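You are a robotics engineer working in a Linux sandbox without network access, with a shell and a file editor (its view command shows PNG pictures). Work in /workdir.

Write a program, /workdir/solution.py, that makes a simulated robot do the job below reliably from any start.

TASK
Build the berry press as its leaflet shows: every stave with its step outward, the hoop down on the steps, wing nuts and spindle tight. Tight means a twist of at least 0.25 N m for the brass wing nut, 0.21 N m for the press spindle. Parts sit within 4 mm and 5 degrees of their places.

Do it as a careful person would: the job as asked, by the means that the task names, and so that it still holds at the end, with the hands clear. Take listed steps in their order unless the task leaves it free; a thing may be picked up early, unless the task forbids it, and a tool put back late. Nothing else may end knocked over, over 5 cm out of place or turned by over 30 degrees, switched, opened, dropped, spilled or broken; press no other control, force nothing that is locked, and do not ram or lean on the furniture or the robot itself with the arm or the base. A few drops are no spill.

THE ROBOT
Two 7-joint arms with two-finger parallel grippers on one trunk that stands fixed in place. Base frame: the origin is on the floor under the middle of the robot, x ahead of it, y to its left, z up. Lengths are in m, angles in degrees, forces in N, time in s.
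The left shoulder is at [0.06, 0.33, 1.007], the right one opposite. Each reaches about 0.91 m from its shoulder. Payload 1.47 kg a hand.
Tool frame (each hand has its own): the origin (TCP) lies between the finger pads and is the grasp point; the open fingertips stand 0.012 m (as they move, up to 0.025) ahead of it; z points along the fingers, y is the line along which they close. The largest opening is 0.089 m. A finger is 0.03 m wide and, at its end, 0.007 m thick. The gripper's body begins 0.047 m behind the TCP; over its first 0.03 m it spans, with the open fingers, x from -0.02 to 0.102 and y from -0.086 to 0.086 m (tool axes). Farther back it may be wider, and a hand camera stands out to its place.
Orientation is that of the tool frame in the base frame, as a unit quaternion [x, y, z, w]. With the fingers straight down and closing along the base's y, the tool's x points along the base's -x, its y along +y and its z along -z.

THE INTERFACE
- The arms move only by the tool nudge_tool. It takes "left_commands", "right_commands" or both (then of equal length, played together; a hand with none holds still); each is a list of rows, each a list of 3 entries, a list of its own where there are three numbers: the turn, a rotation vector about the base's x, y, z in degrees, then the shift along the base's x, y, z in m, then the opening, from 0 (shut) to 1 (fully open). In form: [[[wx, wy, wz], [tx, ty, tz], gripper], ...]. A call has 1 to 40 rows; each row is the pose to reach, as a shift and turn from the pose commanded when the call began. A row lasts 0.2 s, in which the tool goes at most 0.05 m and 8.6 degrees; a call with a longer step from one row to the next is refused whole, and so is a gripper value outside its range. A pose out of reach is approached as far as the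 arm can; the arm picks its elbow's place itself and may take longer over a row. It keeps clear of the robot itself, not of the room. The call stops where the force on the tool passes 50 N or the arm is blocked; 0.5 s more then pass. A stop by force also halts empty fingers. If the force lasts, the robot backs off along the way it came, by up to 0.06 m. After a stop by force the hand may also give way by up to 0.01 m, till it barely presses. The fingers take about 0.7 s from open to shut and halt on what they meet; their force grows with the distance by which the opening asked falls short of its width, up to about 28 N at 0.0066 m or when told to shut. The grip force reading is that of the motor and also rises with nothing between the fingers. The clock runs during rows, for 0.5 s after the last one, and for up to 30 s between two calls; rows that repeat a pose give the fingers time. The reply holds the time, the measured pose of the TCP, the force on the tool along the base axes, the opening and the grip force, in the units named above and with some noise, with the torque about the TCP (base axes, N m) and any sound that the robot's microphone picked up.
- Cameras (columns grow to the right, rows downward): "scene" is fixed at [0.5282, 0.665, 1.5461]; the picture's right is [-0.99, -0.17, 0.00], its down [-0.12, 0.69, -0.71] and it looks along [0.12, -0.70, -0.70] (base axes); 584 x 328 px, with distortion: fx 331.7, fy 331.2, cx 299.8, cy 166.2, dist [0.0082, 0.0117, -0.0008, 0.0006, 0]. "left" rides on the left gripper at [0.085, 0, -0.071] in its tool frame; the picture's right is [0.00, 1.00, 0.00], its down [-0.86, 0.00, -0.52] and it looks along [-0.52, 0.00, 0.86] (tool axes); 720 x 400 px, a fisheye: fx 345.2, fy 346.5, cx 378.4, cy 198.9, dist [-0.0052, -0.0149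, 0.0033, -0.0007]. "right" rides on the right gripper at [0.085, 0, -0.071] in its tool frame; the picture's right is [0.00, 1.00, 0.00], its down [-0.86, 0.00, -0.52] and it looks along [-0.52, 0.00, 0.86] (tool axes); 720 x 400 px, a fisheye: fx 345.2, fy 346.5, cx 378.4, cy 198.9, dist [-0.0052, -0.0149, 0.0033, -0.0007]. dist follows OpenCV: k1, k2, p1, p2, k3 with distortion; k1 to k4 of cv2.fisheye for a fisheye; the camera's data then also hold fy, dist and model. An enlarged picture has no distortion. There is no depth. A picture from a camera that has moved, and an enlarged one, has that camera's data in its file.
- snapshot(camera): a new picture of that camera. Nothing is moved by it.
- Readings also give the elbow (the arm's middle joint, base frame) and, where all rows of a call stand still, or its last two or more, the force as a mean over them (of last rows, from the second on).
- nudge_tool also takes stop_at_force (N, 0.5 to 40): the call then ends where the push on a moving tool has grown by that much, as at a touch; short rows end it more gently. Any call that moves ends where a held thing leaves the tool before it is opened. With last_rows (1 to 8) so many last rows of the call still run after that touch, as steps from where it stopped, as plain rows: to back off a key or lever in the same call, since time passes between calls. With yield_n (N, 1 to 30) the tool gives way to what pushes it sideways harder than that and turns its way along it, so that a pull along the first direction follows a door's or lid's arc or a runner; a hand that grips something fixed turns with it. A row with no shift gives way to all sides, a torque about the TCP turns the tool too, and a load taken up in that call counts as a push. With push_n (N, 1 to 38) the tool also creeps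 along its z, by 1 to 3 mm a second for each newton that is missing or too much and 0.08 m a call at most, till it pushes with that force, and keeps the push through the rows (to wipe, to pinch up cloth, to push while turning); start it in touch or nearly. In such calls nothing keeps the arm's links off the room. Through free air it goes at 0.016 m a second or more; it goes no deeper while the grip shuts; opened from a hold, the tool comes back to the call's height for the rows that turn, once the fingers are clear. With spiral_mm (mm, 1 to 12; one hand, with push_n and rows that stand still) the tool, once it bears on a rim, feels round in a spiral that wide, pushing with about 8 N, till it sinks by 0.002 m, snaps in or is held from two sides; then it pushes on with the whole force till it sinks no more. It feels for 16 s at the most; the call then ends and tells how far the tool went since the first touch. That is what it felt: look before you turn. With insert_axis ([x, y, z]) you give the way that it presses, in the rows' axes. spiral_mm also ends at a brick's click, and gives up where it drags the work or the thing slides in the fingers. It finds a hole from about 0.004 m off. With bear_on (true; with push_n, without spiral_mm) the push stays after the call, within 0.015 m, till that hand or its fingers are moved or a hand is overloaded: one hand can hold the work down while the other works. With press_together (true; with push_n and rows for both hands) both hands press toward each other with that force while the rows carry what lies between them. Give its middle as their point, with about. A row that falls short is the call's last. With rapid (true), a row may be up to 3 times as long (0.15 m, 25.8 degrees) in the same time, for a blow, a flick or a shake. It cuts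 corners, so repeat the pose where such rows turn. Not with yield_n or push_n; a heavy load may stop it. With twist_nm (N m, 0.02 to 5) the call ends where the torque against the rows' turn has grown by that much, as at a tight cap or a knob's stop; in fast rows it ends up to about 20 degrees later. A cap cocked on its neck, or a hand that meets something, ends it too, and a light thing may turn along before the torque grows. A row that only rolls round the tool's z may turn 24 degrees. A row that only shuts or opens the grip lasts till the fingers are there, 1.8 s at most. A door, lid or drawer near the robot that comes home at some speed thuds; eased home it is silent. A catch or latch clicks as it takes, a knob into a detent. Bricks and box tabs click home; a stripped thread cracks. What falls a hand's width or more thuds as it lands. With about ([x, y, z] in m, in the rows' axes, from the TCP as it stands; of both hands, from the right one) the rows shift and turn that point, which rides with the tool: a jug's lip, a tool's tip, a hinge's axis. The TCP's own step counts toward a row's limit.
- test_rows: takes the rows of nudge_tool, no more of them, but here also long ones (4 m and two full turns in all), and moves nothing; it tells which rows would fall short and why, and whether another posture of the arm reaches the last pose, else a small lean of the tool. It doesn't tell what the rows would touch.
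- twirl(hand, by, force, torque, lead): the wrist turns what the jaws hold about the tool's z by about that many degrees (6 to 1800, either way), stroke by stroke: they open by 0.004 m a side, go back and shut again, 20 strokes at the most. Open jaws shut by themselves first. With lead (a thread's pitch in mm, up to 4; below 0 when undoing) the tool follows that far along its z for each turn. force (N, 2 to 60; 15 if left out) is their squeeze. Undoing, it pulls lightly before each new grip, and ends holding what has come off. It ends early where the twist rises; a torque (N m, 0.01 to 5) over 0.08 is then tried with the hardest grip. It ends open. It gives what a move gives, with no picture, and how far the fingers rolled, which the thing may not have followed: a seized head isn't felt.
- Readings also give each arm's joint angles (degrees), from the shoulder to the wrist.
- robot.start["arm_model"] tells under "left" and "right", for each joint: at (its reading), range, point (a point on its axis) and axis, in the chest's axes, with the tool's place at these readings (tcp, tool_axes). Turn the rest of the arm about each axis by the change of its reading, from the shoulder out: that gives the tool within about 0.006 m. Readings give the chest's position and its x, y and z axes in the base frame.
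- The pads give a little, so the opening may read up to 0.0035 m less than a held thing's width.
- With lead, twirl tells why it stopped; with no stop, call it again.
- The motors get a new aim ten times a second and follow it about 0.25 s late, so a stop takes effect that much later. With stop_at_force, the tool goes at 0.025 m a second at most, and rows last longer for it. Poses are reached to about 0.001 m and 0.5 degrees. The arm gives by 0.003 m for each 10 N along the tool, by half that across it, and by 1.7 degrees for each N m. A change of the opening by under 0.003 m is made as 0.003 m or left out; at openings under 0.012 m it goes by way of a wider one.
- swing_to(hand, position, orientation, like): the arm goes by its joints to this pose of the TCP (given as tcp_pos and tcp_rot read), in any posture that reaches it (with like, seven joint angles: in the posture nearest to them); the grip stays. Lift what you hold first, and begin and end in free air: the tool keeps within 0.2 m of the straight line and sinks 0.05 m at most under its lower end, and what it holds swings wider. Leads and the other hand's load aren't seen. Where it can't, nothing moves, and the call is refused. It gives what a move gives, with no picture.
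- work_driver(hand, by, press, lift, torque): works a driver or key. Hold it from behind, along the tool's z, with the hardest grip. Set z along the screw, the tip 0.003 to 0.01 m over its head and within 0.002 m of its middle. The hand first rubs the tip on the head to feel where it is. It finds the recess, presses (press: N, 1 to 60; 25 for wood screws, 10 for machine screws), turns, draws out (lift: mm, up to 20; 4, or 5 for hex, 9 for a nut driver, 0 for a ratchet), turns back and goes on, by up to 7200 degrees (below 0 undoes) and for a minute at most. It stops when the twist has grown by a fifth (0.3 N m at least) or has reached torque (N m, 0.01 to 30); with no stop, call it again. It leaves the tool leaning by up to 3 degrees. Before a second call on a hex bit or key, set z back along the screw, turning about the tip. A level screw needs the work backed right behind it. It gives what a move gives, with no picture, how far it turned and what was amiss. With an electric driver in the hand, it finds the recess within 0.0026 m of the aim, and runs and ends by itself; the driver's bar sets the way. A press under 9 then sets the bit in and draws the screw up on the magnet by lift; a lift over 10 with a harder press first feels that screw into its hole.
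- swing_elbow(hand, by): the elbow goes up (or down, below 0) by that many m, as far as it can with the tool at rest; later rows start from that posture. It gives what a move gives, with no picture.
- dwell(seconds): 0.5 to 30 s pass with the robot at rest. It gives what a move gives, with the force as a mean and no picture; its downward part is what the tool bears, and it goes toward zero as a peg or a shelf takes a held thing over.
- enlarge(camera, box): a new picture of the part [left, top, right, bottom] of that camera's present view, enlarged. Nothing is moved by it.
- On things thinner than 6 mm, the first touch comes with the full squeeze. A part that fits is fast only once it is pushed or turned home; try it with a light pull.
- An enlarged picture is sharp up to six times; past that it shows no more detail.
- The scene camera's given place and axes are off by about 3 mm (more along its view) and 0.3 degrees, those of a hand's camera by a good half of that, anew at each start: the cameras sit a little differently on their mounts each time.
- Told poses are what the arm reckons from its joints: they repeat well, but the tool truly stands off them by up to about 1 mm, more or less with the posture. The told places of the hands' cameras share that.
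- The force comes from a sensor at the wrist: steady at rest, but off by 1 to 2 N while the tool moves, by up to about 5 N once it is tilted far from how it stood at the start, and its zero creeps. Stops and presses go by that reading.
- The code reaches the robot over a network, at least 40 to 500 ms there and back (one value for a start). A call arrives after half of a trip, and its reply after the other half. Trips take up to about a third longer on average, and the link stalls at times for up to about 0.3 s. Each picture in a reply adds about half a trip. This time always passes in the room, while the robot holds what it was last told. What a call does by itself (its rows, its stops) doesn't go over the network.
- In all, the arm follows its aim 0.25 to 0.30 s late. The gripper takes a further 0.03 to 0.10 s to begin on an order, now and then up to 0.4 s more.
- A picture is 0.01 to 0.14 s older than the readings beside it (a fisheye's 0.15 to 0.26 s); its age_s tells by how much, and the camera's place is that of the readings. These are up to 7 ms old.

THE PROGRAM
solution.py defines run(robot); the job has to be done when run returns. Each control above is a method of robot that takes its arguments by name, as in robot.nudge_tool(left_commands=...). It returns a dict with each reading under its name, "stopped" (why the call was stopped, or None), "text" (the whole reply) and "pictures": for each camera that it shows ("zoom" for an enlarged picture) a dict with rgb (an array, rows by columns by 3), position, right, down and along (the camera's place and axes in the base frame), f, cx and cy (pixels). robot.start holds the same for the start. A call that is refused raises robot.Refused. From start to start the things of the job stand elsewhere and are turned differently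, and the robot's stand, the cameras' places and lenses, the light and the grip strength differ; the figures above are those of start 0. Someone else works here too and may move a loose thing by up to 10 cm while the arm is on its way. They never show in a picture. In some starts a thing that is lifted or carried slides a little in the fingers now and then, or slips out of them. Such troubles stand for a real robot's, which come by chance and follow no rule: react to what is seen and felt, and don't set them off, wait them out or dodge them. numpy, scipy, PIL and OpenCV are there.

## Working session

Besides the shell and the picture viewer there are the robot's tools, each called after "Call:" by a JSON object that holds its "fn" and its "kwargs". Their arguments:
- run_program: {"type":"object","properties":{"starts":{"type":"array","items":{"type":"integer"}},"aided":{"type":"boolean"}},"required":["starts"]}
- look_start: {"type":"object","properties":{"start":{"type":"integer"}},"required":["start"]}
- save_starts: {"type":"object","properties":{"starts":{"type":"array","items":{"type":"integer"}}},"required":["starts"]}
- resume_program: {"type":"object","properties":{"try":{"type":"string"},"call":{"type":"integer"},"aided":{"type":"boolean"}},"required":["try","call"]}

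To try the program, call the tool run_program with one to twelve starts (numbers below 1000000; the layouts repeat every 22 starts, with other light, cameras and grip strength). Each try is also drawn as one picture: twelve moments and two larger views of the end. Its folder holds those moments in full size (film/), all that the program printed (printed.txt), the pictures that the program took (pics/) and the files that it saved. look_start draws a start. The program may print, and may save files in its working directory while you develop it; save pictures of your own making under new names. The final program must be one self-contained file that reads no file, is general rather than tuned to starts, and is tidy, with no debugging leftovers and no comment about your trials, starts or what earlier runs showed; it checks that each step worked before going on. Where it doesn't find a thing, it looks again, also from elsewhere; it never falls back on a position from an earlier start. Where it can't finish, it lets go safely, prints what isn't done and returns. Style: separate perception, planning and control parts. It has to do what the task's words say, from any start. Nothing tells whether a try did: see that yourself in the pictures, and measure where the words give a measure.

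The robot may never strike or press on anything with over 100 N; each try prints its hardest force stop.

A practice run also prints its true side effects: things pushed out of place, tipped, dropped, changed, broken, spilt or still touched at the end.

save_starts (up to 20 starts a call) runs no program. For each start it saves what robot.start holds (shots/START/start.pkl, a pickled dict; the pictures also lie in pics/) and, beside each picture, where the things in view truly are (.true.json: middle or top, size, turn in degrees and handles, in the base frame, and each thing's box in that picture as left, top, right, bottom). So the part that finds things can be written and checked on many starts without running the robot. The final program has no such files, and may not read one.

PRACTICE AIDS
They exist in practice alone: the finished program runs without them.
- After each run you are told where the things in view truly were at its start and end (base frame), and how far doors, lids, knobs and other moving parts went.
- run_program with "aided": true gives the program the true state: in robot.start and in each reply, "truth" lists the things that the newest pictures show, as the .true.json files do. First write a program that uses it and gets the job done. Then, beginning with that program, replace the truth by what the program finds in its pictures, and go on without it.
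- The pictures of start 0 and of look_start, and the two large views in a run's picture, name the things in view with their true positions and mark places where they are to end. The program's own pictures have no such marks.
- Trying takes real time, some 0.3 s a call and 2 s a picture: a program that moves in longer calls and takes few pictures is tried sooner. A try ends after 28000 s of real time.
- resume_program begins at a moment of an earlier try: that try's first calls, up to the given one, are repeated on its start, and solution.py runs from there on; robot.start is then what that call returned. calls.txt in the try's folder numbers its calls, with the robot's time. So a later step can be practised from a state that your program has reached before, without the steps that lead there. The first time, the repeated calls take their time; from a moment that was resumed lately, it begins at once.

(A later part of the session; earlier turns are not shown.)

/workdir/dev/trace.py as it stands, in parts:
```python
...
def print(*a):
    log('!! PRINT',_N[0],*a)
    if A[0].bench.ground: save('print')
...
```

View /workdir/runs/027_start89/film.png

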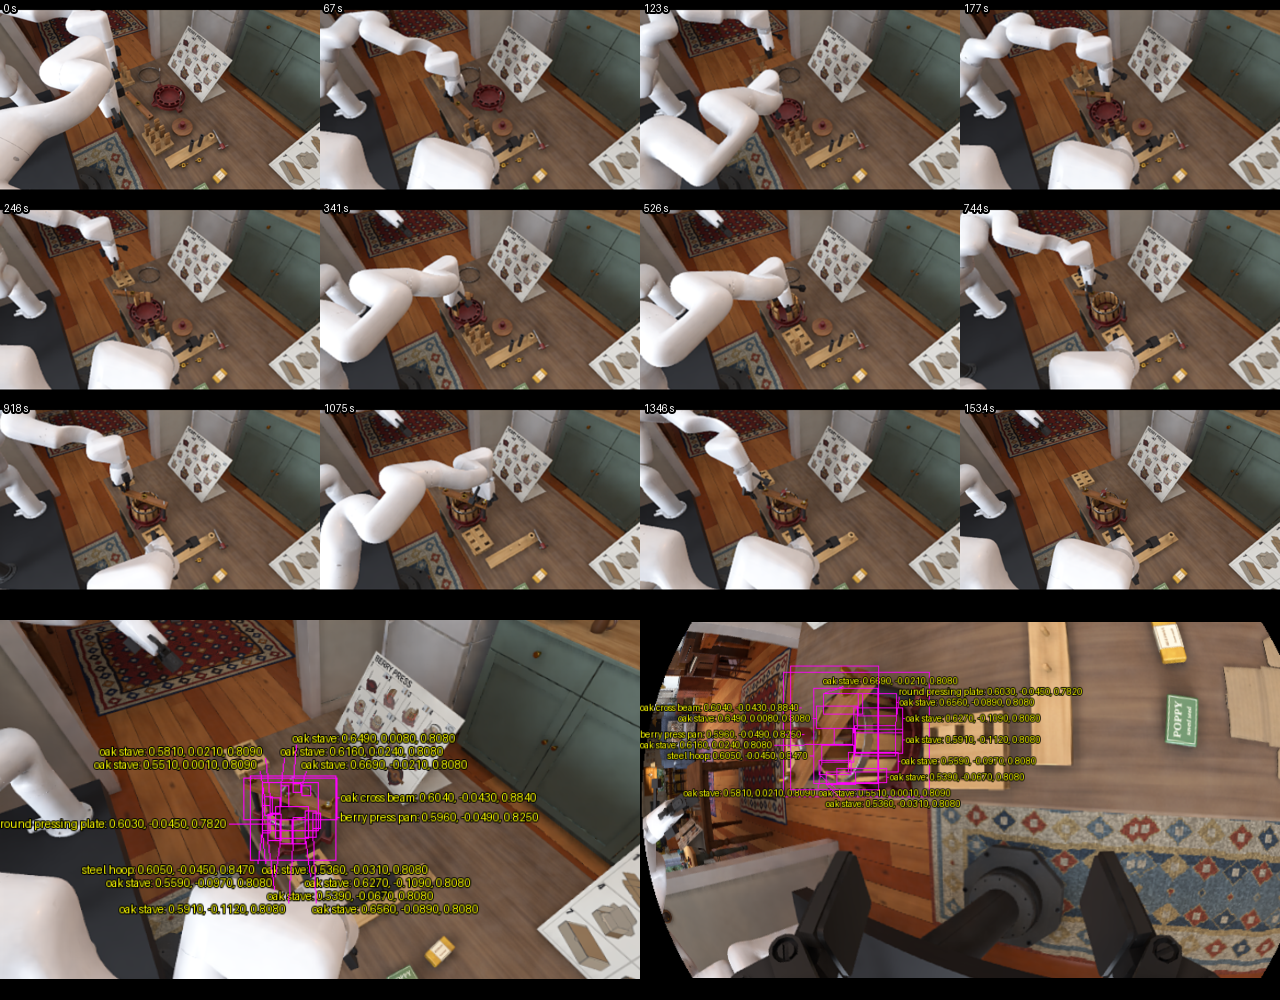

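```bash
cd /workdir && R=runs/027_start89 && python - <<'E'
import cv2,numpy as np
R='runs/027_start89/'
a=cv2.imread(R+'o506_held.jpg'); b=cv2.imread(R+'o514_track.jpg')
c=np.hstack([cv2.imread(R+f) for f in('o469_refit.jpg','o498_refit.jpg')])
print(a.shape,b.shape,c.shape)
cv2.imwrite('tmp/m.png',cv2.resize(np.vstack([a,b,c]),None,fx=.8,fy=.8,interpolation=cv2.INTER_AREA))
E
grep -n "#50[3-9]" -A1 $R/log.txt | cut -c1-330
```

```text
(720, 1440, 3) (720, 1440, 3) (720, 1440, 3)
688:#503 t1218 nudge r 36  (628.8 -110.8 1016.5 y-44.5 t74.6) F -0.9 0.7 -1.7 M -0.12 -0.04 -0.14 w13.5 j7 27  
689:#504 t1220 nudge r 7  (597.4 -65.3 985.7 y-109.5 t83.5) F -1.0 0.8 -1.6 M -0.12 0.00 -0.16 w13.5 j7 40  
690:#505 look r [178, 0, 578, 400]
691-    register pan (606.3 -40.5 740.6 y-55.7 t0.0) moved 2.8 2.5 0.1 rot 0.0 0.0 -0.2 score 0.81  TRUTH d 2.4 3.1 1.1 dyaw 0.3 tilt 0
692:#506 look l [439, 16, 669, 246]
693-    align pan moved -2.1 -2.9 0.3 rot -0.19 0.17 0.18 score 0.77
--
695:#507 t1223 nudge r 2  (598.8 -65.5 986.3 y-103.5 t85.1) F -1.2 0.5 -1.7 M -0.10 0.00 -0.18 w13.5 j7 39  
696:#508 t1226 nudge r 17 {'stop_at_force': 5} (599.4 -65.1 959.6 y-103.5 t85.1) F -0.8 0.7 -1.6 M -0.12 0.01 -0.14 w13.5 j7 36  the force on the tool changed by as much as w
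697:#509 t1242 nudge r 3 {'push_n': 8, 'spiral_mm': 4} (588.8 -72.1 914.8 y-99.1 t86.2) F 1.4 1.6 6.5 M 0.09 -0.05 -0.16 w0.0 j7 30  
698-   TEXT the right tool went since the first touch: [-0.0093, -0.0075, -0.0004]
```

```bash
cd /workdir && cat src/20_kit.py
```

```text
# ======================================================================================================================
# The kit and the gripper (the shapes are given in millimetres)
# ======================================================================================================================

Grip = collections.namedtuple("Grip", "point line width cost")


class Kind:
    """A kind of part.

    `paint` pairs colours with points inside the part that show them. `rests` are the pitch and roll of the other ways
    in which it can lie. It looks the same every `period` degrees about its z axis (0: it is round). Each of its `grips`
    is the point between the pads, the line along which they close, the part's width there, and a cost.
    """

    def __init__(self, name, shape, paint, period=360, rests=(), grips=(), flips=False):
        self.name, self.shape, self.period = name, shape, period
        self.paint = [(colour, np.asarray(points, float) * MM) for colour, points in paint]
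        self.rests = [self.resting(turn(X * pitch) @ turn(Z * roll)) for pitch, roll in [(0, 0), *rests]]
        self.twins = [turn(Z * angle) for angle in range(0, 360, period or 30)]
        if flips:
            self.twins += [shift(2 * shape.middle) @ turn(X * 180) @ twin for twin in self.twins]
        self.grips = [Grip(np.asarray(point, float) * MM, line, width * MM, cost) for point, line, width, cost in grips]

    def resting(self, turned):
        """The pose on the table, with the middle over the base's origin, of a part that is turned this way."""
        middle = apply(turned, self.shape.middle)
        return shift([-middle[0], -middle[1], TABLE - apply(turned, self.shape.corners)[:, 2].min()]) @ turned


def dotted(start, end, count=6):
    return np.linspace(start, end, count)


def pan_kind():
    """Origin on the table under its middle; the rods stand on the x axis, the spout points along -y."""
    corner = 1 / np.cos(np.radians(15))
    dish = [cylinder(99, 0, 12), *wall(58.3 * corner, 80.6 * corner, 12, 37.7, 12), *wall(96, 100, 12, 29.3, 15, 90)]
    lugs = [box((side * 94, side * 125.6), (-13.5, 13.5), (6, 27.9)) for side in (-1, 1)]
    rods = [cylinder(4, 27.9, 147) + X * side * 112 for side in (-1, 1)]
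    threads = [lathe((3.7, 147), (3.7, 169.8), (2.8, 171)) + X * side * 112 for side in (-1, 1)]
    spout = np.vstack([box((-21, 21), [-92], (6, 28)), box((-11, 11), [-119], (6, 17))])
    wedge = np.array([[63.3, -2.7, 37.7], [77.7, -6.5, 37.7], [77.7, 6.5, 37.7], [63.3, 2.7, 37.7]])
    marks = [circle(radius * corner, 37.7, 12) for radius in (58.3, 80.6)] + [circle(radius, 29.3, 30, 90) for radius in (94.8, 99.2)]
    marks += [apply(turn(Z * angle), wedge) for angle in range(0, 360, 30)]
    shape = Shape([*lugs, *threads], [(mark, Z) for mark in marks], [*dish, spout, *rods], spacing=4)
    return Kind("pan", shape, [("red", circle(90, 25, 12)), ("red", box((-5, 0, 5), (-109, -113), [15]))],
                grips=[(bearing(angle) * 69.4 + Z * 34, bearing(angle), 22.5, 0) for angle in range(15, 360, 30)])


def stave_kind():
    """Origin in the middle of its foot; the step faces +y."""
    upper = np.vstack([box((-12.5, 12.5), (-7, 1), (83, 93)), box((-12.5, 12.5), (-7, -3.5), [105])])
    grips = [(Z * height, line, width, cost + extra) for height, cost in ((71, 0), (52, 1), (30, 4), (8, 5)) for line, width, extra in ((Y, 14, 0), (X, 25, 2))]
    return Kind("stave", Shape([box((-12.5, 12.5), (-7, 7), (0, 83)), upper]), [("wood", dotted([0, 0, 35], [0, -4, 98]))],
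                rests=[(90, roll) for roll in (0, 180, 90, -90)], grips=[*grips, ([0, -3, 95], X, 25, 7)])


def rack_kind():
    return Kind("rack", Shape([box((-55, 55), (-70, 70), (0, 23.5))], spacing=4), [("wood", box((-48, 0, 48), (-62, 0, 62), [21]))], 180)


def hoop_kind():
    marks = [(circle(radius, z, 96), facing) for radius in (72, 74.5) for z, facing in ((16, Z), (0, -Z))]
    shape = Shape([], marks, wall(72.5, 75, 0.2, 15.8, 24, 7.5), spacing=5)
    return Kind("hoop", shape, [("steel", circle(73.2, 15.5, 24))], 0, grips=[([73.2, 0, 12], X, 4, 0)])


def plate_kind():
    shape = Shape([cylinder(56.8, 0, 14), cylinder(22, 14, 18), cylinder(12, 18, 51.7)])
    return Kind("plate", shape, [("red", dotted(Z * 18, Z * 50)), ("wood", circle(42, 13, 10))], 0, [(140, 0)],
                [(Z * 34, Y, 24, 0), (Z * 46, Y, 24, 0.8)])


def tube_kind():
    shape = Shape([cylinder(8.85, 0, 101)], [(circle(5.6, 101, 24), Z), (circle(5.6, 0, 24), -Z)])
    grips = [(Z * height, Y, 18, cost) for height, cost in ((72, 0), (88, 0.8), (50, 3))]
    return Kind("tube", shape, [("black", dotted(Z * 18, Z * 88, 8))], 0, [(90, 0)], grips, flips=True)


def board_kind():
    """The board with the pegs on which the tubes stand."""
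    bodies = [box((-145, 145), (-28, 28), (0, 10)), cylinder(16, 10, 48) + X * 110.5]
    shape = Shape(bodies, [(circle(7.7, 48, 16) + X * 110.5, Z)], [cylinder(3.5, 10, 34) + X * x for x in (-14.7, 40.2)], spacing=4)
    return Kind("board", shape, [("pale", box((-135, -70, 0, 70, 135), (-19, 19), [9]))])


def beam_kind():
    """Origin in the middle of its underside, its length along x."""
    marks = [(circle(8.7, 28, 24), Z), *((circle(4.65, 22, 16) + X * side * 112, Z) for side in (-1, 1))]
    shape = Shape([box((-127.8, 127.8), (-16, 16), (0, 22)), cylinder(14.8, 22, 28)], marks, spacing=4)
    paint = [("wood", box((-122, -90, -50, 50, 90, 122), (-7, 7), [18])), ("brass", circle(12, 27, 8))]
    return Kind("beam", shape, paint, 180, [(90, 0), (177, 90)], [(Z * 13, Y, 32, 0), (Z * 14, Z, 28, 2)])


def nut_kind():
    """Origin in the middle of its seat, the wings along x."""
    wing = [(8, 3), (19, 8), (22.7, 16), (21.2, 23), (15.2, 23), (8, 13)]
    wings = [[(side * x, y, z) for x, z in wing for y in (-2, 2)] for side in (-1, 1)]
    shape = Shape([cylinder(9.9, 0, 13), *wings], [(circle(4.15, 13, 16), Z), (circle(4.15, 0, 16), -Z)], spacing=1.5)
    paint = [("brass", [*circle(7, 8, 6), *box((-14, 14), [0], [12]), *box((-18, 18), [0], [18])])]
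    grips = [(Z * 8.5, bearing(90 + skew), 20, abs(skew) / 15) for skew in (0, -12, 12, -24, 24)]
    grips += [(Z * 16, X, 45.5, 3), *((Z * 16, bearing(skew), 44, 5) for skew in (-19.5, 19.5))]
    grips += [([16, 0, 19], Y, 4, 6), ([27, 0, 16], Y, 4, 6)]
    return Kind("wing nut", shape, paint, 180, [(90, 19.5), (90, -19.5), (128, 0)], grips)


def spindle_kind():
    """Origin under its head, the shaft down the z axis, the tommy bar along x."""
    tommy = cylinder(5, -29, 29)[:, ::-1] + Z * 18
    pin = lathe((5.8, -30), (5.8, -80), (3.8, -83))
    shape = Shape([cylinder(11.8, 0, 25.5), tommy, cylinder(6.7, -30, 0), pin], spacing=2)
    paint = [("red", box((-6, 6), [0], (5, 12, 20))), ("steel", [*dotted(Z * -35, Z * -76), *box((-25, -18, 18, 25), [0], [18])])]
    grips = [(Z * 16, Y, 23.6, 0), *((Z * -22, bearing(skew), 13.6, 0) for skew in (0, -12, 12, -24, 24)), (Z * -48, X, 11.6, 3)]
    grips += [(bearing(angle) * 12.5 + Z * 12.7, Z, 25.5, 7) for angle in range(45, 136, 15)]
    return Kind("spindle", shape, paint, 180, [*((85.5, roll) for roll in (0, -8, 8, -16, 16)), (180, 0)], grips)


PAN, STAVE, RACK, HOOP, PLATE = pan_kind(), stave_kind(), rack_kind(), hoop_kind(), plate_kind()
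TUBE, BOARD, BEAM, NUT, SPINDLE = tube_kind(), board_kind(), beam_kind(), nut_kind(), spindle_kind()
PARTS_LIST = {PAN: 1, STAVE: 12, HOOP: 1, PLATE: 1, TUBE: 2, BEAM: 1, NUT: 2, SPINDLE: 1}
BOARD_TOP, RACK_TOP, PAN_TOP = 10 * MM, 23.5 * MM, 37.7 * MM
RODS = box((-112, 112), [0], [0]) * MM
POCKET_RADIUS = 69.3 * MM
RACK_SLOTS = box((-28, 28), (-48, 0, 48), [7.7]) * MM

Seat = collections.namedtuple("Seat", "name kind pose entry gap", defaults=[0.0])
Thread = collections.namedtuple("Thread", "pitch twist")
THREADS = {NUT: Thread(1.25 * MM, 0.25), SPINDLE: Thread(2 * MM, 0.21)}


def leaflet_seats():
    """Where each part goes in the pan's frame, in the leaflet's order.

    A part first meets the press at `entry` above its place, and is let go at `gap` above it.
    """
    pockets = [turn(Z * (15 + 30 * k)) @ shift([0, POCKET_RADIUS, 0.0165]) for k in range(12)]
    return [*(Seat(f"stave {k + 1}", STAVE, pose, 0.0215) for k, pose in enumerate(pockets)),
            Seat("hoop", HOOP, shift(Z * 0.0995), 0.03, 0.022),
            Seat("plate", PLATE, shift(Z * 0.0165), 0.105, 0.012),
            *(Seat(f"tube {k + 1}", TUBE, shift(rod + Z * 0.028), 0.143, 0.02) for k, rod in enumerate(RODS)),
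            Seat("beam", BEAM, shift(Z * 0.129), 0.042),
            *(Seat(f"wing nut {k + 1}", NUT, shift(rod + Z * 0.151), 0.02, 0.008) for k, rod in enumerate(RODS)),
            Seat("spindle", SPINDLE, shift(Z * 0.157), 0.083, 0.048)]


def sits(part, place, leeway=0.0):
    """Whether a part is in its place, or no more than `leeway` above it."""
    local = inverse(place) @ part.pose
    offset = apply(local, part.shape.middle) - part.shape.middle
    upright = abs(local[2, 2]) if part.kind is TUBE else local[2, 2]
    facing = part.kind is not STAVE or local[1, 1] > 0.98
    return norm(offset[:2]) < 4 * MM and -5 * MM < offset[2] < 3.5 * MM + leeway and upright > np.cos(np.radians(5)) and facing


def fingertips_shape():
    """The lines that the open fingers show to their own camera, in the tool frame."""
    lines = [[(16.7, 51.4, 5), (16.7, 51.4, -30)], [(15.2, 46.5, 10.5), (15.2, 50.5, 10.5)],
             [(10, 44.4, 11), (-10, 44.4, 11)], [(-14.3, 44.4, 5), (-14.3, 44.4, -22)]]
    return Shape([], [(np.array(line) * [1, side, 1], -Z) for line in lines for side in (-1, 1)], [cylinder(1, -99, -98)], spacing=2)


def fingertip(width):
    """How far the fingertips stand ahead of the tool's origin at an opening."""
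    return np.sqrt(0.0547 ** 2 - (width / 2 - 0.009) ** 2) - 0.0297


@functools.cache
def gripper_shape(opening):
    """The gripper with its camera in the tool frame, at an opening in whole millimetres."""
    half, tip = opening / 2, fingertip(opening * MM) / MM
    knuckle = min(half + 52, 86)
    finger = [np.vstack([box((-16, 16), (half, half + 7), (tip - 46, tip - 2.5)), box((-13.5, 13.5), (half, half + 7), [tip])]),
              box((-10, 10), (half + 6, half + 12.5), (tip - 46, tip - 11)),
              np.vstack([box((-16, 16), (half, half + 16), (tip - 42, tip - 54)), box((-16, 16), (12, 28), [-47])]),
              np.vstack([box((-10, 10), [half + 16], [tip - 44]), box((-7, 7), [knuckle], (tip - 68, tip - 86)), box((-10, 10), [30], [-75])])]
    sections = [[(-45, 19, 46), (-55, 20.5, 53), (-77, 20.5, 53)], [(-77, 25.5, 53), (-100, 29, 52), (-145, 37, 48)]]
    body = [np.vstack([box((-x * a, x * a), (-y * b, y * b), [z]) for z, x, y in part for a, b in ((1, 0.75), (0.55, 1))]) for part in sections]
    stalk = np.vstack([box((78, 96), (-6, 6), [-92]), box([30], (-6, 6), (-118, -136))])
    fittings = [box((-57, -25), (-22, 22), (-120, -81)), box((76, 106), (-14, 14), (-98, -65)), stalk, cylinder(44, -280, -145)]
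    return Shape([part * [1, side, 1] for part in finger for side in (-1, 1)], plain=[*body, *fittings], spacing=4, pores=5)
```

View /workdir/tmp/m.png

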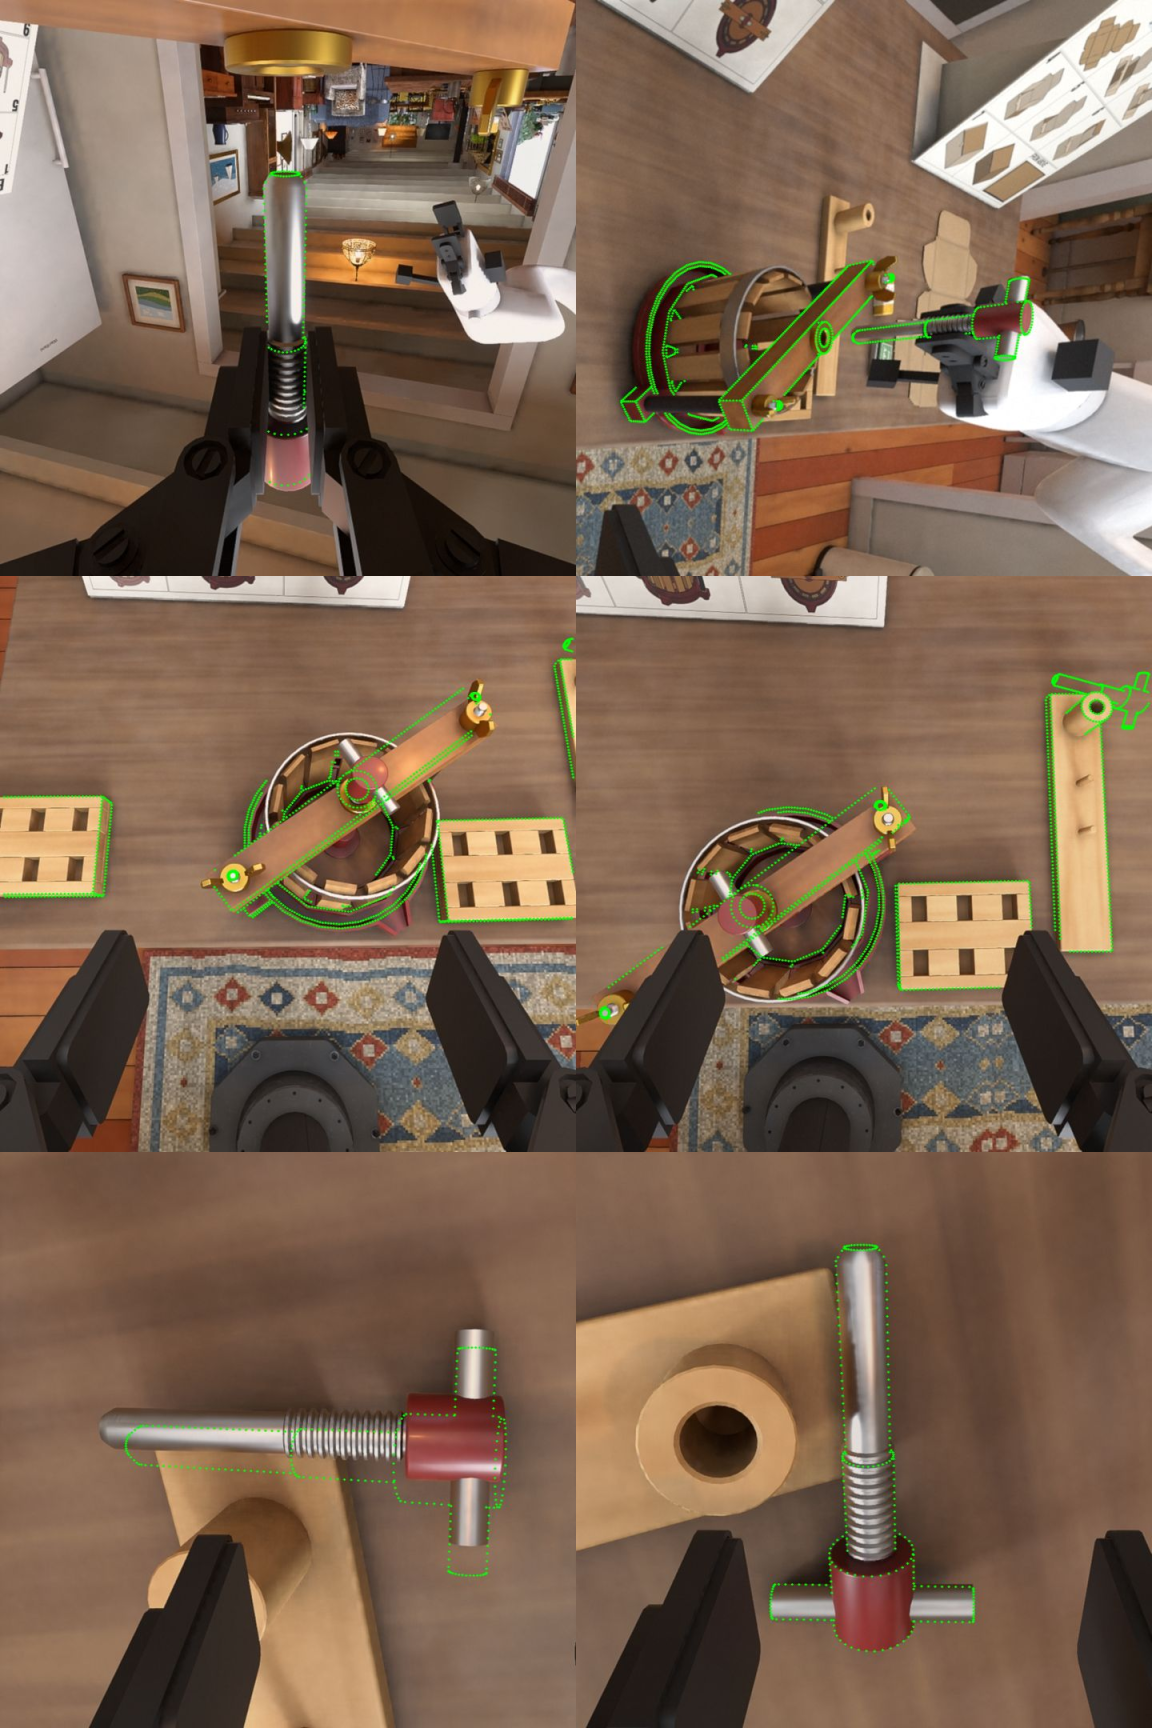

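```bash
cd /workdir && cat src/30_perception.py
```

```text
# ======================================================================================================================
# Perception
# ======================================================================================================================

class Thing:
    """A shape with the pose at which it is believed to be."""

    def __init__(self, kind, pose, shape=None):
        self.kind, self.pose, self.shape = kind, pose, shape or kind.shape
        self.likeness = 0.0

    def at(self, pose):
        return Thing(self.kind, pose, self.shape)

    @property
    def middle(self):
        return apply(self.pose, self.shape.middle)


class View:
    """An enlarged (undistorted) picture. `mount` corrects the told camera pose; `fingers` hide part of it."""

    def __init__(self, picture, mount, fingers=()):
        self.rgb = picture["rgb"]
        self.told = frame(picture["position"], picture["down"], picture["along"])
        self.pose = self.told @ mount
        self.focal = picture["f"]
        self.centre = np.array([picture["cx"], picture["cy"]]) - 0.5
        self.fingers = list(fingers)
        smooth = cv2.GaussianBlur(self.rgb.astype(np.float32), (0, 0), 0.8)
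        self.tone = np.log(smooth + 0.25 * smooth.mean() + 1)

    @property
    def eye(self):
        return self.pose[:3, 3]

    def clear(self):
        """1 where the picture is not taken up by the fingers, else 0."""
        return self.beside(self.fingers, 4)

    def beside(self, things, margin):
        """1 where the picture is more than `margin` pixels away from the things, else 0."""
        mask = np.ones(self.rgb.shape[:2], np.uint8)
        for thing in things:
            for solid in thing.shape.solids:
                corners = apply(thing.pose, solid.corners)
                if ((corners - self.eye) @ self.pose[:3, 2]).min() > 10 * MM:
                    cv2.fillConvexPoly(mask, cv2.convexHull(self.project(corners).astype(np.int32)), 0)
        return cv2.erode(mask, None, iterations=margin)

    def hues(self):
        """Logarithmic lightness against the whole picture, and redness and yellowness against the grey fingers."""
        red, green, blue = cv2.split(np.log(cv2.blur(self.rgb, (3, 3)).astype(np.float32) + 8))
        light, redness, yellowness = (red + green) / 2, red - green, green - blue
        grey = cv2.dilate(self.clear, None, iterations=14) == 0
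        return light - np.median(light[self.clear > 0]), redness - np.median(redness[grey]), yellowness - np.median(yellowness[grey])

    def colours(self):
        """For each colour of the kit, how much each pixel looks like it, in per cent."""
        light, redness, yellowness = self.hues()
        brass = ramp(yellowness - redness, 0.25, 0.45) * ramp(redness, -0.22, -0.14)
        shares = {"red": ramp(redness - yellowness, 0.06, 0.2), "brass": brass,
                  "wood": ramp(yellowness, 0.08, 0.16) * ramp(redness + yellowness, 0.24, 0.34) * (1 - brass) * ramp(light, -0.9, -0.5),
                  "pale": ramp(light, 0.12, 0.28) * ramp(yellowness, 0.1, 0.18),
                  "steel": ramp(np.abs(redness + 0.05) + np.abs(yellowness + 0.04), 0.29, 0.15) * ramp(light, -0.6, -0.1),
                  "black": ramp(light, -0.1, -0.45) * ramp(np.abs(redness - yellowness), 0.3, 0.15)}
        return {colour: (100 * share).astype(np.uint8) for colour, share in shares.items()}

    def project(self, points):
        local = apply(inverse(self.pose), points)
        return local[..., :2] / np.maximum(local[..., 2:], 1e-3) * self.focal + self.centre

    def covers(self, pixels, border=4):
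        return ((pixels >= border) & (pixels < np.array(self.rgb.shape[1::-1]) - border)).all(-1)

    def hidden(self, points, things, margin=0.7 * MM):
        hidden = np.zeros(len(points), bool)
        middles, radii = np.reshape([thing.middle for thing in things], (-1, 3)), np.array([thing.shape.radius for thing in things])
        for thing in itertools.compress(things, in_line(middles, radii + margin, points, self.eye).any(1)):
            back = inverse(thing.pose)
            hidden |= thing.shape.hides(apply(back, points), apply(back, self.eye), margin)
        return hidden

    def edges_of(self, thing, others):
        """Indices of the thing's edge points that this picture shows."""
        index = thing.shape.outline(apply(inverse(thing.pose), self.eye))
        points = apply(thing.pose, thing.shape.points[index])
        end_on = np.abs((unit(points - self.eye) * (thing.shape.tangents[index] @ thing.pose[:3, :3].T)).sum(1)) > 0.985
        others = [other for other in [*others, *self.fingers] if other is not thing]
        return index[self.covers(self.project(points)) & ~end_on & ~self.hidden(points, others)]


def sample_image(image, pixels):
    pixels = pixels.astype(np.float32)
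    return cv2.remap(image, pixels[..., 0], pixels[..., 1], cv2.INTER_LINEAR, borderMode=cv2.BORDER_REPLICATE)


class EdgeMatch:
    """For each visible edge point of a thing, the strongest picture edges within reach across it."""

    CHOICES = 4
    FAINTEST = 0.022

    def __init__(self, view, thing, others, reach):
        self.view = view
        index = view.edges_of(thing, others)
        self.points = thing.shape.points[index]
        if not len(index):
            return
        points = apply(thing.pose, self.points)
        pixels = view.project(points)
        along = unit(view.project(points + MM * thing.shape.tangents[index] @ thing.pose[:3, :3].T) - pixels)
        self.across = along[:, ::-1] * [1, -1]
        self.scale = view.focal / max(50 * MM, np.median((points - view.eye) @ view.pose[:3, 2]))
        half = int(max(3, reach * self.scale)) + 2
        offsets = np.arange(-half, half + 1.0)
        line = pixels[:, None] + offsets[:, None] * self.across[:, None]
        profile = np.mean([sample_image(view.tone, line + step * along[:, None]) for step in (-3, -1.5, 0, 1.5, 3)], 0)
        slope = norm(profile[:, 2:] - profile[:, :-2], axis=2) / 2
        before, here, after = slope[:, :-2], slope[:, 1:-1], slope[:, 2:]
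        peak = np.where((here > before) & (here >= after) & (here > self.FAINTEST), here, 0)
        place = offsets[2:-2] + 0.5 * (before - after) / np.minimum(before - 2 * here + after, -1e-9)
        best = np.argsort(-peak, axis=1)[:, :self.CHOICES]
        peak = np.take_along_axis(peak, best, 1)
        self.strength = peak / (peak + 0.08)
        self.places = np.where(peak > 0, np.take_along_axis(place, best, 1), 0) + (pixels * self.across).sum(1)[:, None]

    def misses(self, pose, width):
        """Signed distance from each point to its likeliest edge, and how far that edge can be trusted."""
        here = (self.view.project(apply(pose, self.points)) * self.across).sum(1)
        miss = (self.places - here[:, None]) / self.scale
        trust = self.strength * np.exp(-0.5 * (miss / max(width, 0.7 / self.scale)) ** 2)
        best = np.arange(len(miss)), trust.argmax(1)
        return miss[best], trust[best]

    def gradient(self, pose):
        """The points in the base frame, and the direction in which moving each lessens its miss."""
        points = apply(pose, self.points)
        local = apply(inverse(self.view.pose), points)
        sideways = np.column_stack([self.across, -(self.across * local[:, :2]).sum(1) / local[:, 2]])
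        return points, sideways * (self.view.focal / self.scale / local[:, 2:]) @ self.view.pose[:3, :3].T


def match_edges(thing, views, others, reach):
    matches = [EdgeMatch(view, thing, others, reach) for view in views]
    return [match for match in matches if len(match.points)]


def agreement(thing, views, others=(), width=0.5 * MM):
    """How well the pictures bear out the thing's edges, from 0 to 1."""
    trust = [match.misses(thing.pose, width)[1] for match in match_edges(thing, views, others, 3 * width)]
    return float(np.minimum(np.concatenate(trust) / 0.5, 1).mean()) if sum(map(len, trust)) > 15 else 0.0


def fit_pose(thing, views, others=(), reach=4 * MM, slack=(10, 10, 10, 10, 10, 10), pivot=None, finest=0.25 * MM):
    """Moves the thing till its edges lie on those in the pictures; returns their agreement.

    `slack` tells how far it may be off: in millimetres along, then in degrees about, the axes of the pivot.
    """
    pivot = shift(thing.middle) if pivot is None else pivot
    start = inverse(pivot) @ thing.pose
    stiffness = np.diag(1 / np.concatenate([np.array(slack[:3]) * MM, np.radians(slack[3:])]) ** 2)
    change = np.zeros(6)
    width = reach / 2
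    while True:
        matches = match_edges(thing, views, others, 2.5 * width)
        for _ in range(6):
            curvature, pull = stiffness.copy(), -stiffness @ change
            for match in matches:
                miss, trust = match.misses(thing.pose, width)
                points, gradient = match.gradient(thing.pose)
                lever = np.cross(points - apply(pivot, change[:3]), gradient)
                jacobian = np.hstack([gradient @ pivot[:3, :3], lever @ pivot[:3, :3]])
                weighted = jacobian.T * trust / (4 * width) ** 2
                curvature += weighted @ jacobian
                pull += weighted @ miss
            change += np.linalg.solve(curvature, pull)
            thing.pose = pivot @ shift(change[:3]) @ turn(np.degrees(change[3:])) @ start
        if width <= finest * 1.01:
            return agreement(thing, views, others)
        width = max(finest, width / 2)


def best_fit(thing, poses, views, others, slack, pivot=None):
    """Fits the thing from the most promising of many poses; returns its agreement with the pictures."""
    others = [other for other in others if other is not thing]
    trials = sorted(map(thing.at, poses), key=lambda trial: -agreement(trial, views, others, 1.5 * MM))[:4]
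    scores = [fit_pose(trial, views, others, 4 * MM, slack, pivot) for trial in trials]
    thing.pose = trials[np.argmax(scores)].pose
    return max(scores)


def refit(thing, views, others):
    """Corrects the pose of a thing at rest; returns its agreement with the pictures."""
    pose = lifted(thing.pose, max(0, TABLE - apply(thing.pose, thing.shape.corners)[:, 2].min()))
    rolls = np.arange(-12, 13, 4) if thing.kind.period else np.zeros(1)
    if abs(pose[2, 2]) > 0.9995:
        return best_fit(thing, [pose @ turn(Z * roll) for roll in rolls], views, others, (4, 4, 0.5, 0.2, 0.2, 4))
    pitched = [displaced(pose, pitch * np.cross(Z, pose[:3, 2]), 0) for pitch in (0, -4, 4)]
    best_fit(thing, [pose @ turn(2 * Z * roll) for pose in pitched for roll in rolls], views, others, (4, 4, 1.5, 5, 5, 5))
    return settle(thing, views, others)


def settle(thing, views, others):
    """Lays a thing on the table or the board in one of its rests, if that fits about as well; returns its agreement."""
    score, pivot, poses = agreement(thing, views, others), shift(thing.middle), []
    laid, others = thing.at(thing.pose), [other for other in others if other is not thing]
    sight, foot = min((view.eye - thing.middle for view in views), key=norm), [[*thing.middle[:2], TABLE + BOARD_TOP / 2]]
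    top = TABLE + BOARD_TOP * any(other.kind is BOARD and other.shape.contains(apply(inverse(other.pose), foot)) for other in others)
    for rest, twin in itertools.product(thing.kind.rests, thing.kind.twins):
        up = thing.pose[:3, :3] @ (rest @ twin)[2, :3]
        pose = pivot @ turn(unit(np.cross(up, Z)) * angle_between(up, Z)) @ inverse(pivot) @ thing.pose
        gap = apply(pose, thing.shape.corners)[:, 2].min() - top
        if up[2] > 0.6 and abs(gap) < 12 * MM:
            poses += [shift(-sight / sight[2] * gap) @ pose, lifted(pose, -gap)]
    rival = best_fit(laid, poses, views, others, (4, 4, 0.1, 0.1, 0.1, 4)) if poses else 0
    if rival > 0.85 * score and not overlaps(laid, others):
        thing.pose = laid.pose
    return max(score, rival)


def pinched(shape, hold):
    """A pose in the tool frame, shifted so that the pads meet the shape evenly, and the width between them."""
    x, y, z = apply(hold, shape.skin).T
    y = y[(np.abs(x) < 15 * MM) & (np.abs(z) < 24 * MM) & (np.abs(y) < 30 * MM)]
    return (shift(-Y * (y.min() + y.max()) / 2) @ hold, np.ptp(y)) if len(y) else (hold, np.inf)


def fit_held(thing, tool, opening, views, others):
    """Corrects the pose of a thing between the fingers, in which it may have slid or swung; returns its agreement."""
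    pads, hold = shift(Z * 0.015), inverse(tool) @ thing.pose
    score = fit_pose(thing, views, others, 3 * MM, (0.5, 0.3, 2, 0.3, 1, 0.3), tool @ pads)
    if min(agreement(thing, [view], others) for view in views) > 0.75:
        return score
    slides = [length * unit(-tool[2, :3] * [1, 0, 1]) + X * aside for length, aside, _ in box(range(-6, 34, 3), (-4, 0, 4), [0]) * MM]
    swings = [*(Y * angle for angle in (0, -30, -18, -10, -4, 4, 10, 18, 30)), X * 6, X * -6]
    holds = [pinched(thing.shape, pads @ turn(swing) @ shift(slide) @ inverse(pads) @ hold) for slide in slides for swing in swings]
    poses = [thing.pose, *(tool @ hold for hold, width in holds if abs(width - opening) < 6.5 * MM)]
    moved = thing.at(thing.pose)
    rival = best_fit(moved, poses, views, [other for other in others if other is not thing], (3, 2, 3, 3, 5, 1), tool @ pads)
    if rival > score + 0.05:
        thing.pose, score = moved.pose, rival
    return score


def fit_seated(thing, place, leeway, views, others):
    """Finds a thing that has settled in its place or up to `leeway` above it, maybe turned; returns its agreement."""
    base = frame(place[:3, 3], thing.pose[:3, 1], Z)
    yaws = range(0, 180, 12) if thing.kind in THREADS else [0]
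    poses = [lifted(base, height) @ turn(Z * yaw) for height in np.arange(0, leeway, 4 * MM) for yaw in yaws]
    if thing.kind is HOOP:
        poses += [lifted(base, 1.3 * MM * lean) @ turn(bearing(angle) * lean) for lean in (4, 8) for angle in range(0, 360, 45)]
    lean = 0.4 if thing.kind in THREADS else 1
    return best_fit(thing, poses, views, others, (0.6, 0.6, 2, lean, lean, 6), place)


def align(view, landmark, others):
    """Corrects the pose of a view so that it shows a landmark where that is known to be; returns their agreement."""
    seen = landmark.at(landmark.pose)
    poses = [shift(view.pose[:3, :3] @ offset) @ landmark.pose for offset in box((-3, 0, 3), (-3, 0, 3), [0]) * MM]
    score = best_fit(seen, poses, [view], [other for other in others if other is not landmark], (3, 3, 0.5, 0.1, 0.1, 0.2),
                     frame(landmark.middle, view.pose[:3, 1], view.pose[:3, 2]))
    view.pose = landmark.pose @ inverse(seen.pose) @ view.pose
    return score


def camera_mount(views):
    """The correction to the told pose of a hand's camera, from where the open fingers show in its views."""
    told = inverse(views[0].fingers[0].pose) @ views[0].told
    views = [copy.copy(view) for view in views]
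    for view in views:
        view.pose, view.fingers = told, []
    tips, slack = Thing(None, np.eye(4), fingertips_shape()), (5, 5, 5, 0.05, 0.05, 0.05)
    trials = [tips.at(shift(told[:3, :3] @ offset)) for offset in box((-3, 0, 3), (-3, 0, 3), (-7, -3.5, 0, 3.5, 7)) * MM]
    tips = max(trials, key=lambda trial: fit_pose(trial, views, slack=slack, finest=0.15 * MM))
    return inverse(tips.pose @ told) @ told
```

```bash
cd /workdir && sed -n '1,186p;230,310p' src/32_search.py
```

```text
class Patch:
    """A rectangle of the table, divided into square cells."""

    def __init__(self, low, high, cell):
        self.low, self.cell = np.array(low[:2], float), cell
        self.size = tuple(2 * np.ceil((np.array(high[:2]) - self.low) / cell / 2).astype(int))

    def points(self, z):
        cells = np.moveaxis(np.indices(self.size), 0, -1)
        return np.dstack([self.low + cells * self.cell, np.full(self.size, z)])

    def cells(self, points):
        cells = np.clip(np.rint((points[..., :2] - self.low) / self.cell), 0, np.array(self.size) - 1).astype(int)
        return cells[..., 0], cells[..., 1]

    def flattened(self, view, image, z):
        """An image of the view as it would lie on the level z."""
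        back = inverse(view.pose)
        plane = np.column_stack([back[:3, 1] * self.cell, back[:3, 0] * self.cell, apply(back, [*self.low, z])])
        lens = np.array([[view.focal, 0, view.centre[0]], [0, view.focal, view.centre[1]], [0, 0, 1]])
        return cv2.warpPerspective(image, lens @ plane, self.size[::-1], flags=cv2.INTER_LINEAR | cv2.WARP_INVERSE_MAP)


class Search:
    """Finds parts in a patch by sliding their level edges and their colours over the views, each at its own height."""

    DIRECTIONS = 8
    LAYER = 3 * MM
    BORDER = 76

    def __init__(self, views, low, high, ground=None):
        self.views, self.patch = views, Patch(np.maximum(low[:2], WORK_AREA[0]), high, MM)
        self.on_table = ground.inland[ground.PATCH.cells(self.patch.points(0)[::2, ::2])] > 0 if ground else True
        self.layers = {}

    def _mean(self, measure, level):
        """A measure of the views, averaged over those that show each spot of a level, in cells of 2 mm."""
        total, count = 0, 0.3
        for view in self.views:
            flatten = functools.partial(self.patch.flattened, view, z=TABLE + level * self.LAYER)
            seen = cv2.erode(flatten(view.clear), None, iterations=2)[::2, ::2]
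            total += np.array([cv2.dilate(image, None)[::2, ::2] * seen for image in measure(view, flatten)])
            count += seen.astype(np.float32)
        return np.pad(total / count, ((0, 0), (self.BORDER,) * 2, (self.BORDER,) * 2))

    def _edges(self, level):
        def directed(view, flatten):
            tone = flatten(view.tone)
            dx, dy = (cv2.Sobel(tone, cv2.CV_32F, *order, scale=1 / 8) for order in ((0, 1), (1, 0)))
            doubled = [cv2.transform(product, np.ones((1, 3))) for product in (dx * dx - dy * dy, 2 * dx * dy)]
            power = cv2.magnitude(*doubled)
            direction = np.rint(cv2.phase(*doubled) * self.DIRECTIONS / (2 * np.pi)).astype(np.uint8) % self.DIRECTIONS
            strength = power / (power + 0.04 ** 2)
            return [strength * (direction == k) for k in range(self.DIRECTIONS)]

        if level not in self.layers:
            edges = self._mean(directed, level)
            edges = np.maximum(edges, 0.7 * np.maximum(np.roll(edges, 1, 0), np.roll(edges, -1, 0)))
            self.layers[level] = np.rint(100 * edges - 60 * edges.mean(0)).astype(np.int8)
        return self.layers[level]

    def _colour(self, colour, level):
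        return self._mean(lambda view, flatten: [flatten(view.colours[colour]).astype(np.float32)], level)[0].astype(np.int8)

    def _levels(self, points, coarseness=1):
        return np.rint((points[:, 2] - TABLE) / self.LAYER / coarseness).astype(int) * coarseness

    def _slide(self, images, points, yaw):
        rows, columns = np.array(self.patch.size) // 2
        total = np.zeros((rows, columns), np.int16)
        for image, (row, column, _) in zip(images, np.rint(apply(turn(Z * yaw), points) / (2 * MM)).astype(int) + self.BORDER):
            total += image[row:row + rows, column:column + columns]
        return total / np.float32(100 * len(points))

    def guesses(self, kind, rest, count):
        """The likeliest poses, with scores, of a part that rests in the given way."""
        shape = kind.shape
        index = shape.outline(apply(inverse(rest), [0.003, 0.002, 3]))
        index = index[np.abs(shape.tangents[index] @ rest[2, :3]) < 0.7]
        index = np.random.default_rng(0).permutation(index)[:90]
        points, normals = apply(rest, shape.points[index]), heading(rest[:3, :3] @ shape.tangents[index].T) + 90
        edges = [self._edges(level) for level in self._levels(points)]
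        colour_layer = functools.cache(self._colour)
        paint = [([colour_layer(colour, level) for level in self._levels(apply(rest, dots), 2)], apply(rest, dots))
                 for colour, dots in kind.paint]
        period = kind.period if abs(rest[2, 2]) > 0.99 else 360
        best, best_yaw = np.zeros((2, *np.array(self.patch.size) // 2), np.float32)
        for yaw in np.linspace(0, period, int(np.radians(period) * norm(points[:, :2], axis=1).max() / (5 * MM)) + 1, endpoint=False):
            directions = np.rint((normals + yaw) * self.DIRECTIONS / 180).astype(int) % self.DIRECTIONS
            score = self._slide([layer[direction] for layer, direction in zip(edges, directions)], points, yaw)
            for images, dots in paint:
                score *= self._slide(images, dots, yaw)
            best_yaw[score > best] = yaw
            best = np.maximum(best, score)
        peaks = np.argwhere((best == cv2.dilate(best, np.ones((7, 7)))) & (best > 0.03) & self.on_table)
        peaks = peaks[np.argsort(-best[tuple(peaks.T)])[:count]]
        return [(best[tuple(peak)], shift([*self.patch.low + 2 * MM * peak, 0]) @ turn(Z * best_yaw[tuple(peak)]) @ rest) for peak in peaks]

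    def find(self, kind, others, count=1, rests=None, heights=(0,)):
        """Up to `count` parts of a kind that are none of the other things, the surest first."""
        guesses = [guess for rest in rests or kind.rests for height in heights for guess in self.guesses(kind, lifted(rest, height), count + 5)]
        things = []
        for _, pose in sorted(guesses, key=lambda guess: -guess[0]):
            thing = Thing(kind, pose)
            rivals = sum(norm((thing.middle - other.middle)[:2]) < 20 * MM for other in things)
            if len(things) < 4 * count + 12 and rivals < 4 and not overlaps(thing, others):
                things.append(thing)
        for thing in things:
            lean = 0.1 if thing.pose[2, 2] > 0.999 else 8
            fit_pose(thing, self.views, others, slack=(5, 5, 4, lean, lean, 8), finest=0.5 * MM)
            if lean > 1:
                settle(thing, self.views, others)
            thing.likeness = likeness(thing, self.views, others)
        found = distinct(things)
        for seed in range(2 * (not rests and kind in PARTS_LIST and kind is not PAN)):
            if sum(thing.likeness > SURE for thing in found) < count:
                found = distinct(thing if thing.likeness > SURE else tumbled(thing, self.views, others, seed) for thing in found[:count + 4])
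        return [thing for thing in found if thing.likeness > LEAST_LIKENESS][:count]


LEAST_LIKENESS, SURE = 0.33, 0.55
LEAST_AGREEMENT = 0.5
WORK_AREA = (0.44, -0.6), (1.0, 0.52)


def surest_first(things):
    return sorted(things, key=lambda thing: -thing.likeness)


def distinct(things):
    """The things, the surest first, without those that overlap a surer one."""
    kept = []
    for thing in surest_first(things):
        if not overlaps(thing, kept):
            kept.append(thing)
    return kept


def overlaps(thing, others):
    """Whether a good part of the thing would lie inside the others."""
    points = apply(thing.pose, np.vstack([dots for _, dots in thing.kind.paint]))
    return any((other.shape.distance(apply(inverse(other.pose), points)) < 0).mean() > 0.3
               or other.kind is thing.kind and norm((other.middle - thing.middle)[:2]) < 14 * MM
               for other in others if other is not thing)


def likeness(thing, views, others):
    """How well the views bear out both the edges and the colours of a thing, from 0 to 1."""
    others = [other for other in others if other is not thing]
    shares = []
    for colour, points in thing.kind.paint:
        points, samples = apply(thing.pose, points), [[0]]
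        for view in views:
            pixels = view.project(points)
            pixels = np.rint(pixels[view.covers(pixels) & ~view.hidden(points, [*others, *view.fingers])]).astype(int)
            samples.append(view.colours[colour][pixels[:, 1], pixels[:, 0]])
        shares.append(np.concatenate(samples).mean())
    return agreement(thing, views, others, 0.7 * MM) * min(1, min(shares) / 80)


def tumbled(thing, views, others, seed):
    """The best fit for a thing that may lean on something in any attitude; its colours narrow the attitudes down."""
    def colouring(attitudes, middles):
        shares = 1
        for (colour, dots), view in itertools.product(thing.kind.paint, views):
            points = (dots - thing.shape.middle) @ attitudes.transpose(0, 2, 1) + middles[:, None]
            shares *= 1 + sample_image(view.colours[colour], view.project(points)).mean(1) / 100
        return shares

    views = [view for view in views if view.covers(view.project(thing.middle))]
    chance, poses = np.random.default_rng(seed), []
    for attitude in Rotation.from_quat(chance.normal(size=(150, 4))).as_matrix():
        middle = thing.middle
        for spread in (1, 0.5, 0.25, 0.15):
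            attitudes = Rotation.from_rotvec(chance.normal(0, 20 * spread, (150, 3)), degrees=True).as_matrix() @ attitude
            middles = middle + chance.normal(0, 5 * MM * spread, (150, 3))
            k = np.argmax(colouring(attitudes, middles))
            attitude, middle = attitudes[k], middles[k]
        poses.append(frame(middle - attitude @ thing.shape.middle, attitude[:, 1], attitude[:, 2]))
    trials = [thing.at(thing.pose) for _ in range(3)]
    for k, trial in enumerate(trials):
        best_fit(trial, poses[k::3], views, others, (5, 5, 5, 15, 15, 15))
        trial.likeness = likeness(trial, views, others)
    return surest_first([thing, *(trial for trial in trials if not overlaps(trial, others))])[0]




def staves_in(rack, views, others):
    """The staves that stand in a rack, each turned the way that its step shows."""
    staves = [Thing(STAVE, levelled(rack.pose) @ shift(slot)) for slot in RACK_SLOTS]
    for stave in staves * 2:
        around = [other for other in [*others, rack, *staves] if other is not stave]
        ways = [Thing(STAVE, stave.pose @ turn(Z * angle)) for angle in (0, 180)]
        for way in ways:
            fit_pose(way, views, around, 2 * MM, (1, 1, 0.5, 0.3, 0.3, 1), finest=0.5 * MM)
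            way.likeness = likeness(way, views, around)
        best = surest_first(ways)[0]
        stave.pose, stave.likeness = best.pose, best.likeness
    return staves


def find_kit(views):
    """The things of the kit that overhead views show."""
    search, things = Search(views, *WORK_AREA), []
    for kind in (PAN, HOOP, PLATE, BEAM):
        things += search.find(kind, things, rests=kind.rests[:1])
    racks = [(rack, staves_in(rack, views, things)) for rack in search.find(RACK, things, 3)]
    for rack, staves in sorted(racks, key=lambda pair: -sum(stave.likeness for stave in pair[1]))[:2]:
        things += [rack, *(stave for stave in staves if stave.likeness > LEAST_LIKENESS)]
    things += search.find(BOARD, things)
    things += search.find(TUBE, things, 2, TUBE.rests[:1], [BOARD_TOP])
    things += search.find(SPINDLE, things, heights=[0, 0.7 * BOARD_TOP])
    things += search.find(NUT, things, 2, heights=[0, BOARD_TOP])
    for kind, count in missing_from(things).items():
        things += search.find(kind, things, count, heights=[0, BOARD_TOP])
    return things


def missing_from(things):
    short = {kind: count - sum(thing.kind is kind for thing in things) for kind, count in PARTS_LIST.items()}
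    return {kind: count for kind, count in short.items() if count > 0}


def well_shown(thing, views, others):
    """Whether one of the views would show most of a thing."""
    return any(len(view.edges_of(thing, others)) > 0.6 * len(thing.shape.outline(apply(inverse(thing.pose), view.eye))) for view in views)


def track(search, movable, things, wanted):
    """Brings the wanted thing, and the other movable ones that a search's views show, up to date."""
    views, doubtful = search.views, []
    for thing in sorted(movable, key=lambda thing: thing.kind in PARTS_LIST):
        if thing is not wanted and not well_shown(thing, views, things):
            continue
        before = thing.pose
        thing.likeness = max(2 * refit(thing, views, things) - 0.9, likeness(thing, views, things))
        if thing.likeness < LEAST_LIKENESS:
            thing.pose = before
        if thing.kind not in PARTS_LIST:
            if thing.likeness < LEAST_LIKENESS:
                adopt(thing, search.find(thing.kind, [other for other in things if other is not thing]))
            for rider in (other for other in movable if other.kind in PARTS_LIST):
                if thing.shape.distance(apply(inverse(before) @ rider.pose, rider.shape.corners)).min() < 2 * MM:
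                    rider.pose = thing.pose @ inverse(before) @ rider.pose
        elif thing.likeness < SURE:
            doubtful.append(thing)
    sure = [thing for thing in things if thing not in doubtful]
    for thing in surest_first(doubtful):
        if thing is wanted or thing.likeness < LEAST_LIKENESS:
            adopt(thing, search.find(thing.kind, sure, rests=thing.kind.rests[:1], heights=[0, BOARD_TOP]))
            adopt(thing, search.find(thing.kind, sure, heights=[0, BOARD_TOP, RACK_TOP, PAN_TOP]))
        sure.append(thing)


def adopt(thing, finds):
    """Gives a thing the pose of a find that is clearly more like it."""
    for find in finds:
        if find.likeness > max(thing.likeness, LEAST_LIKENESS) + 0.1:
            thing.pose, thing.likeness = find.pose, find.likeness
```

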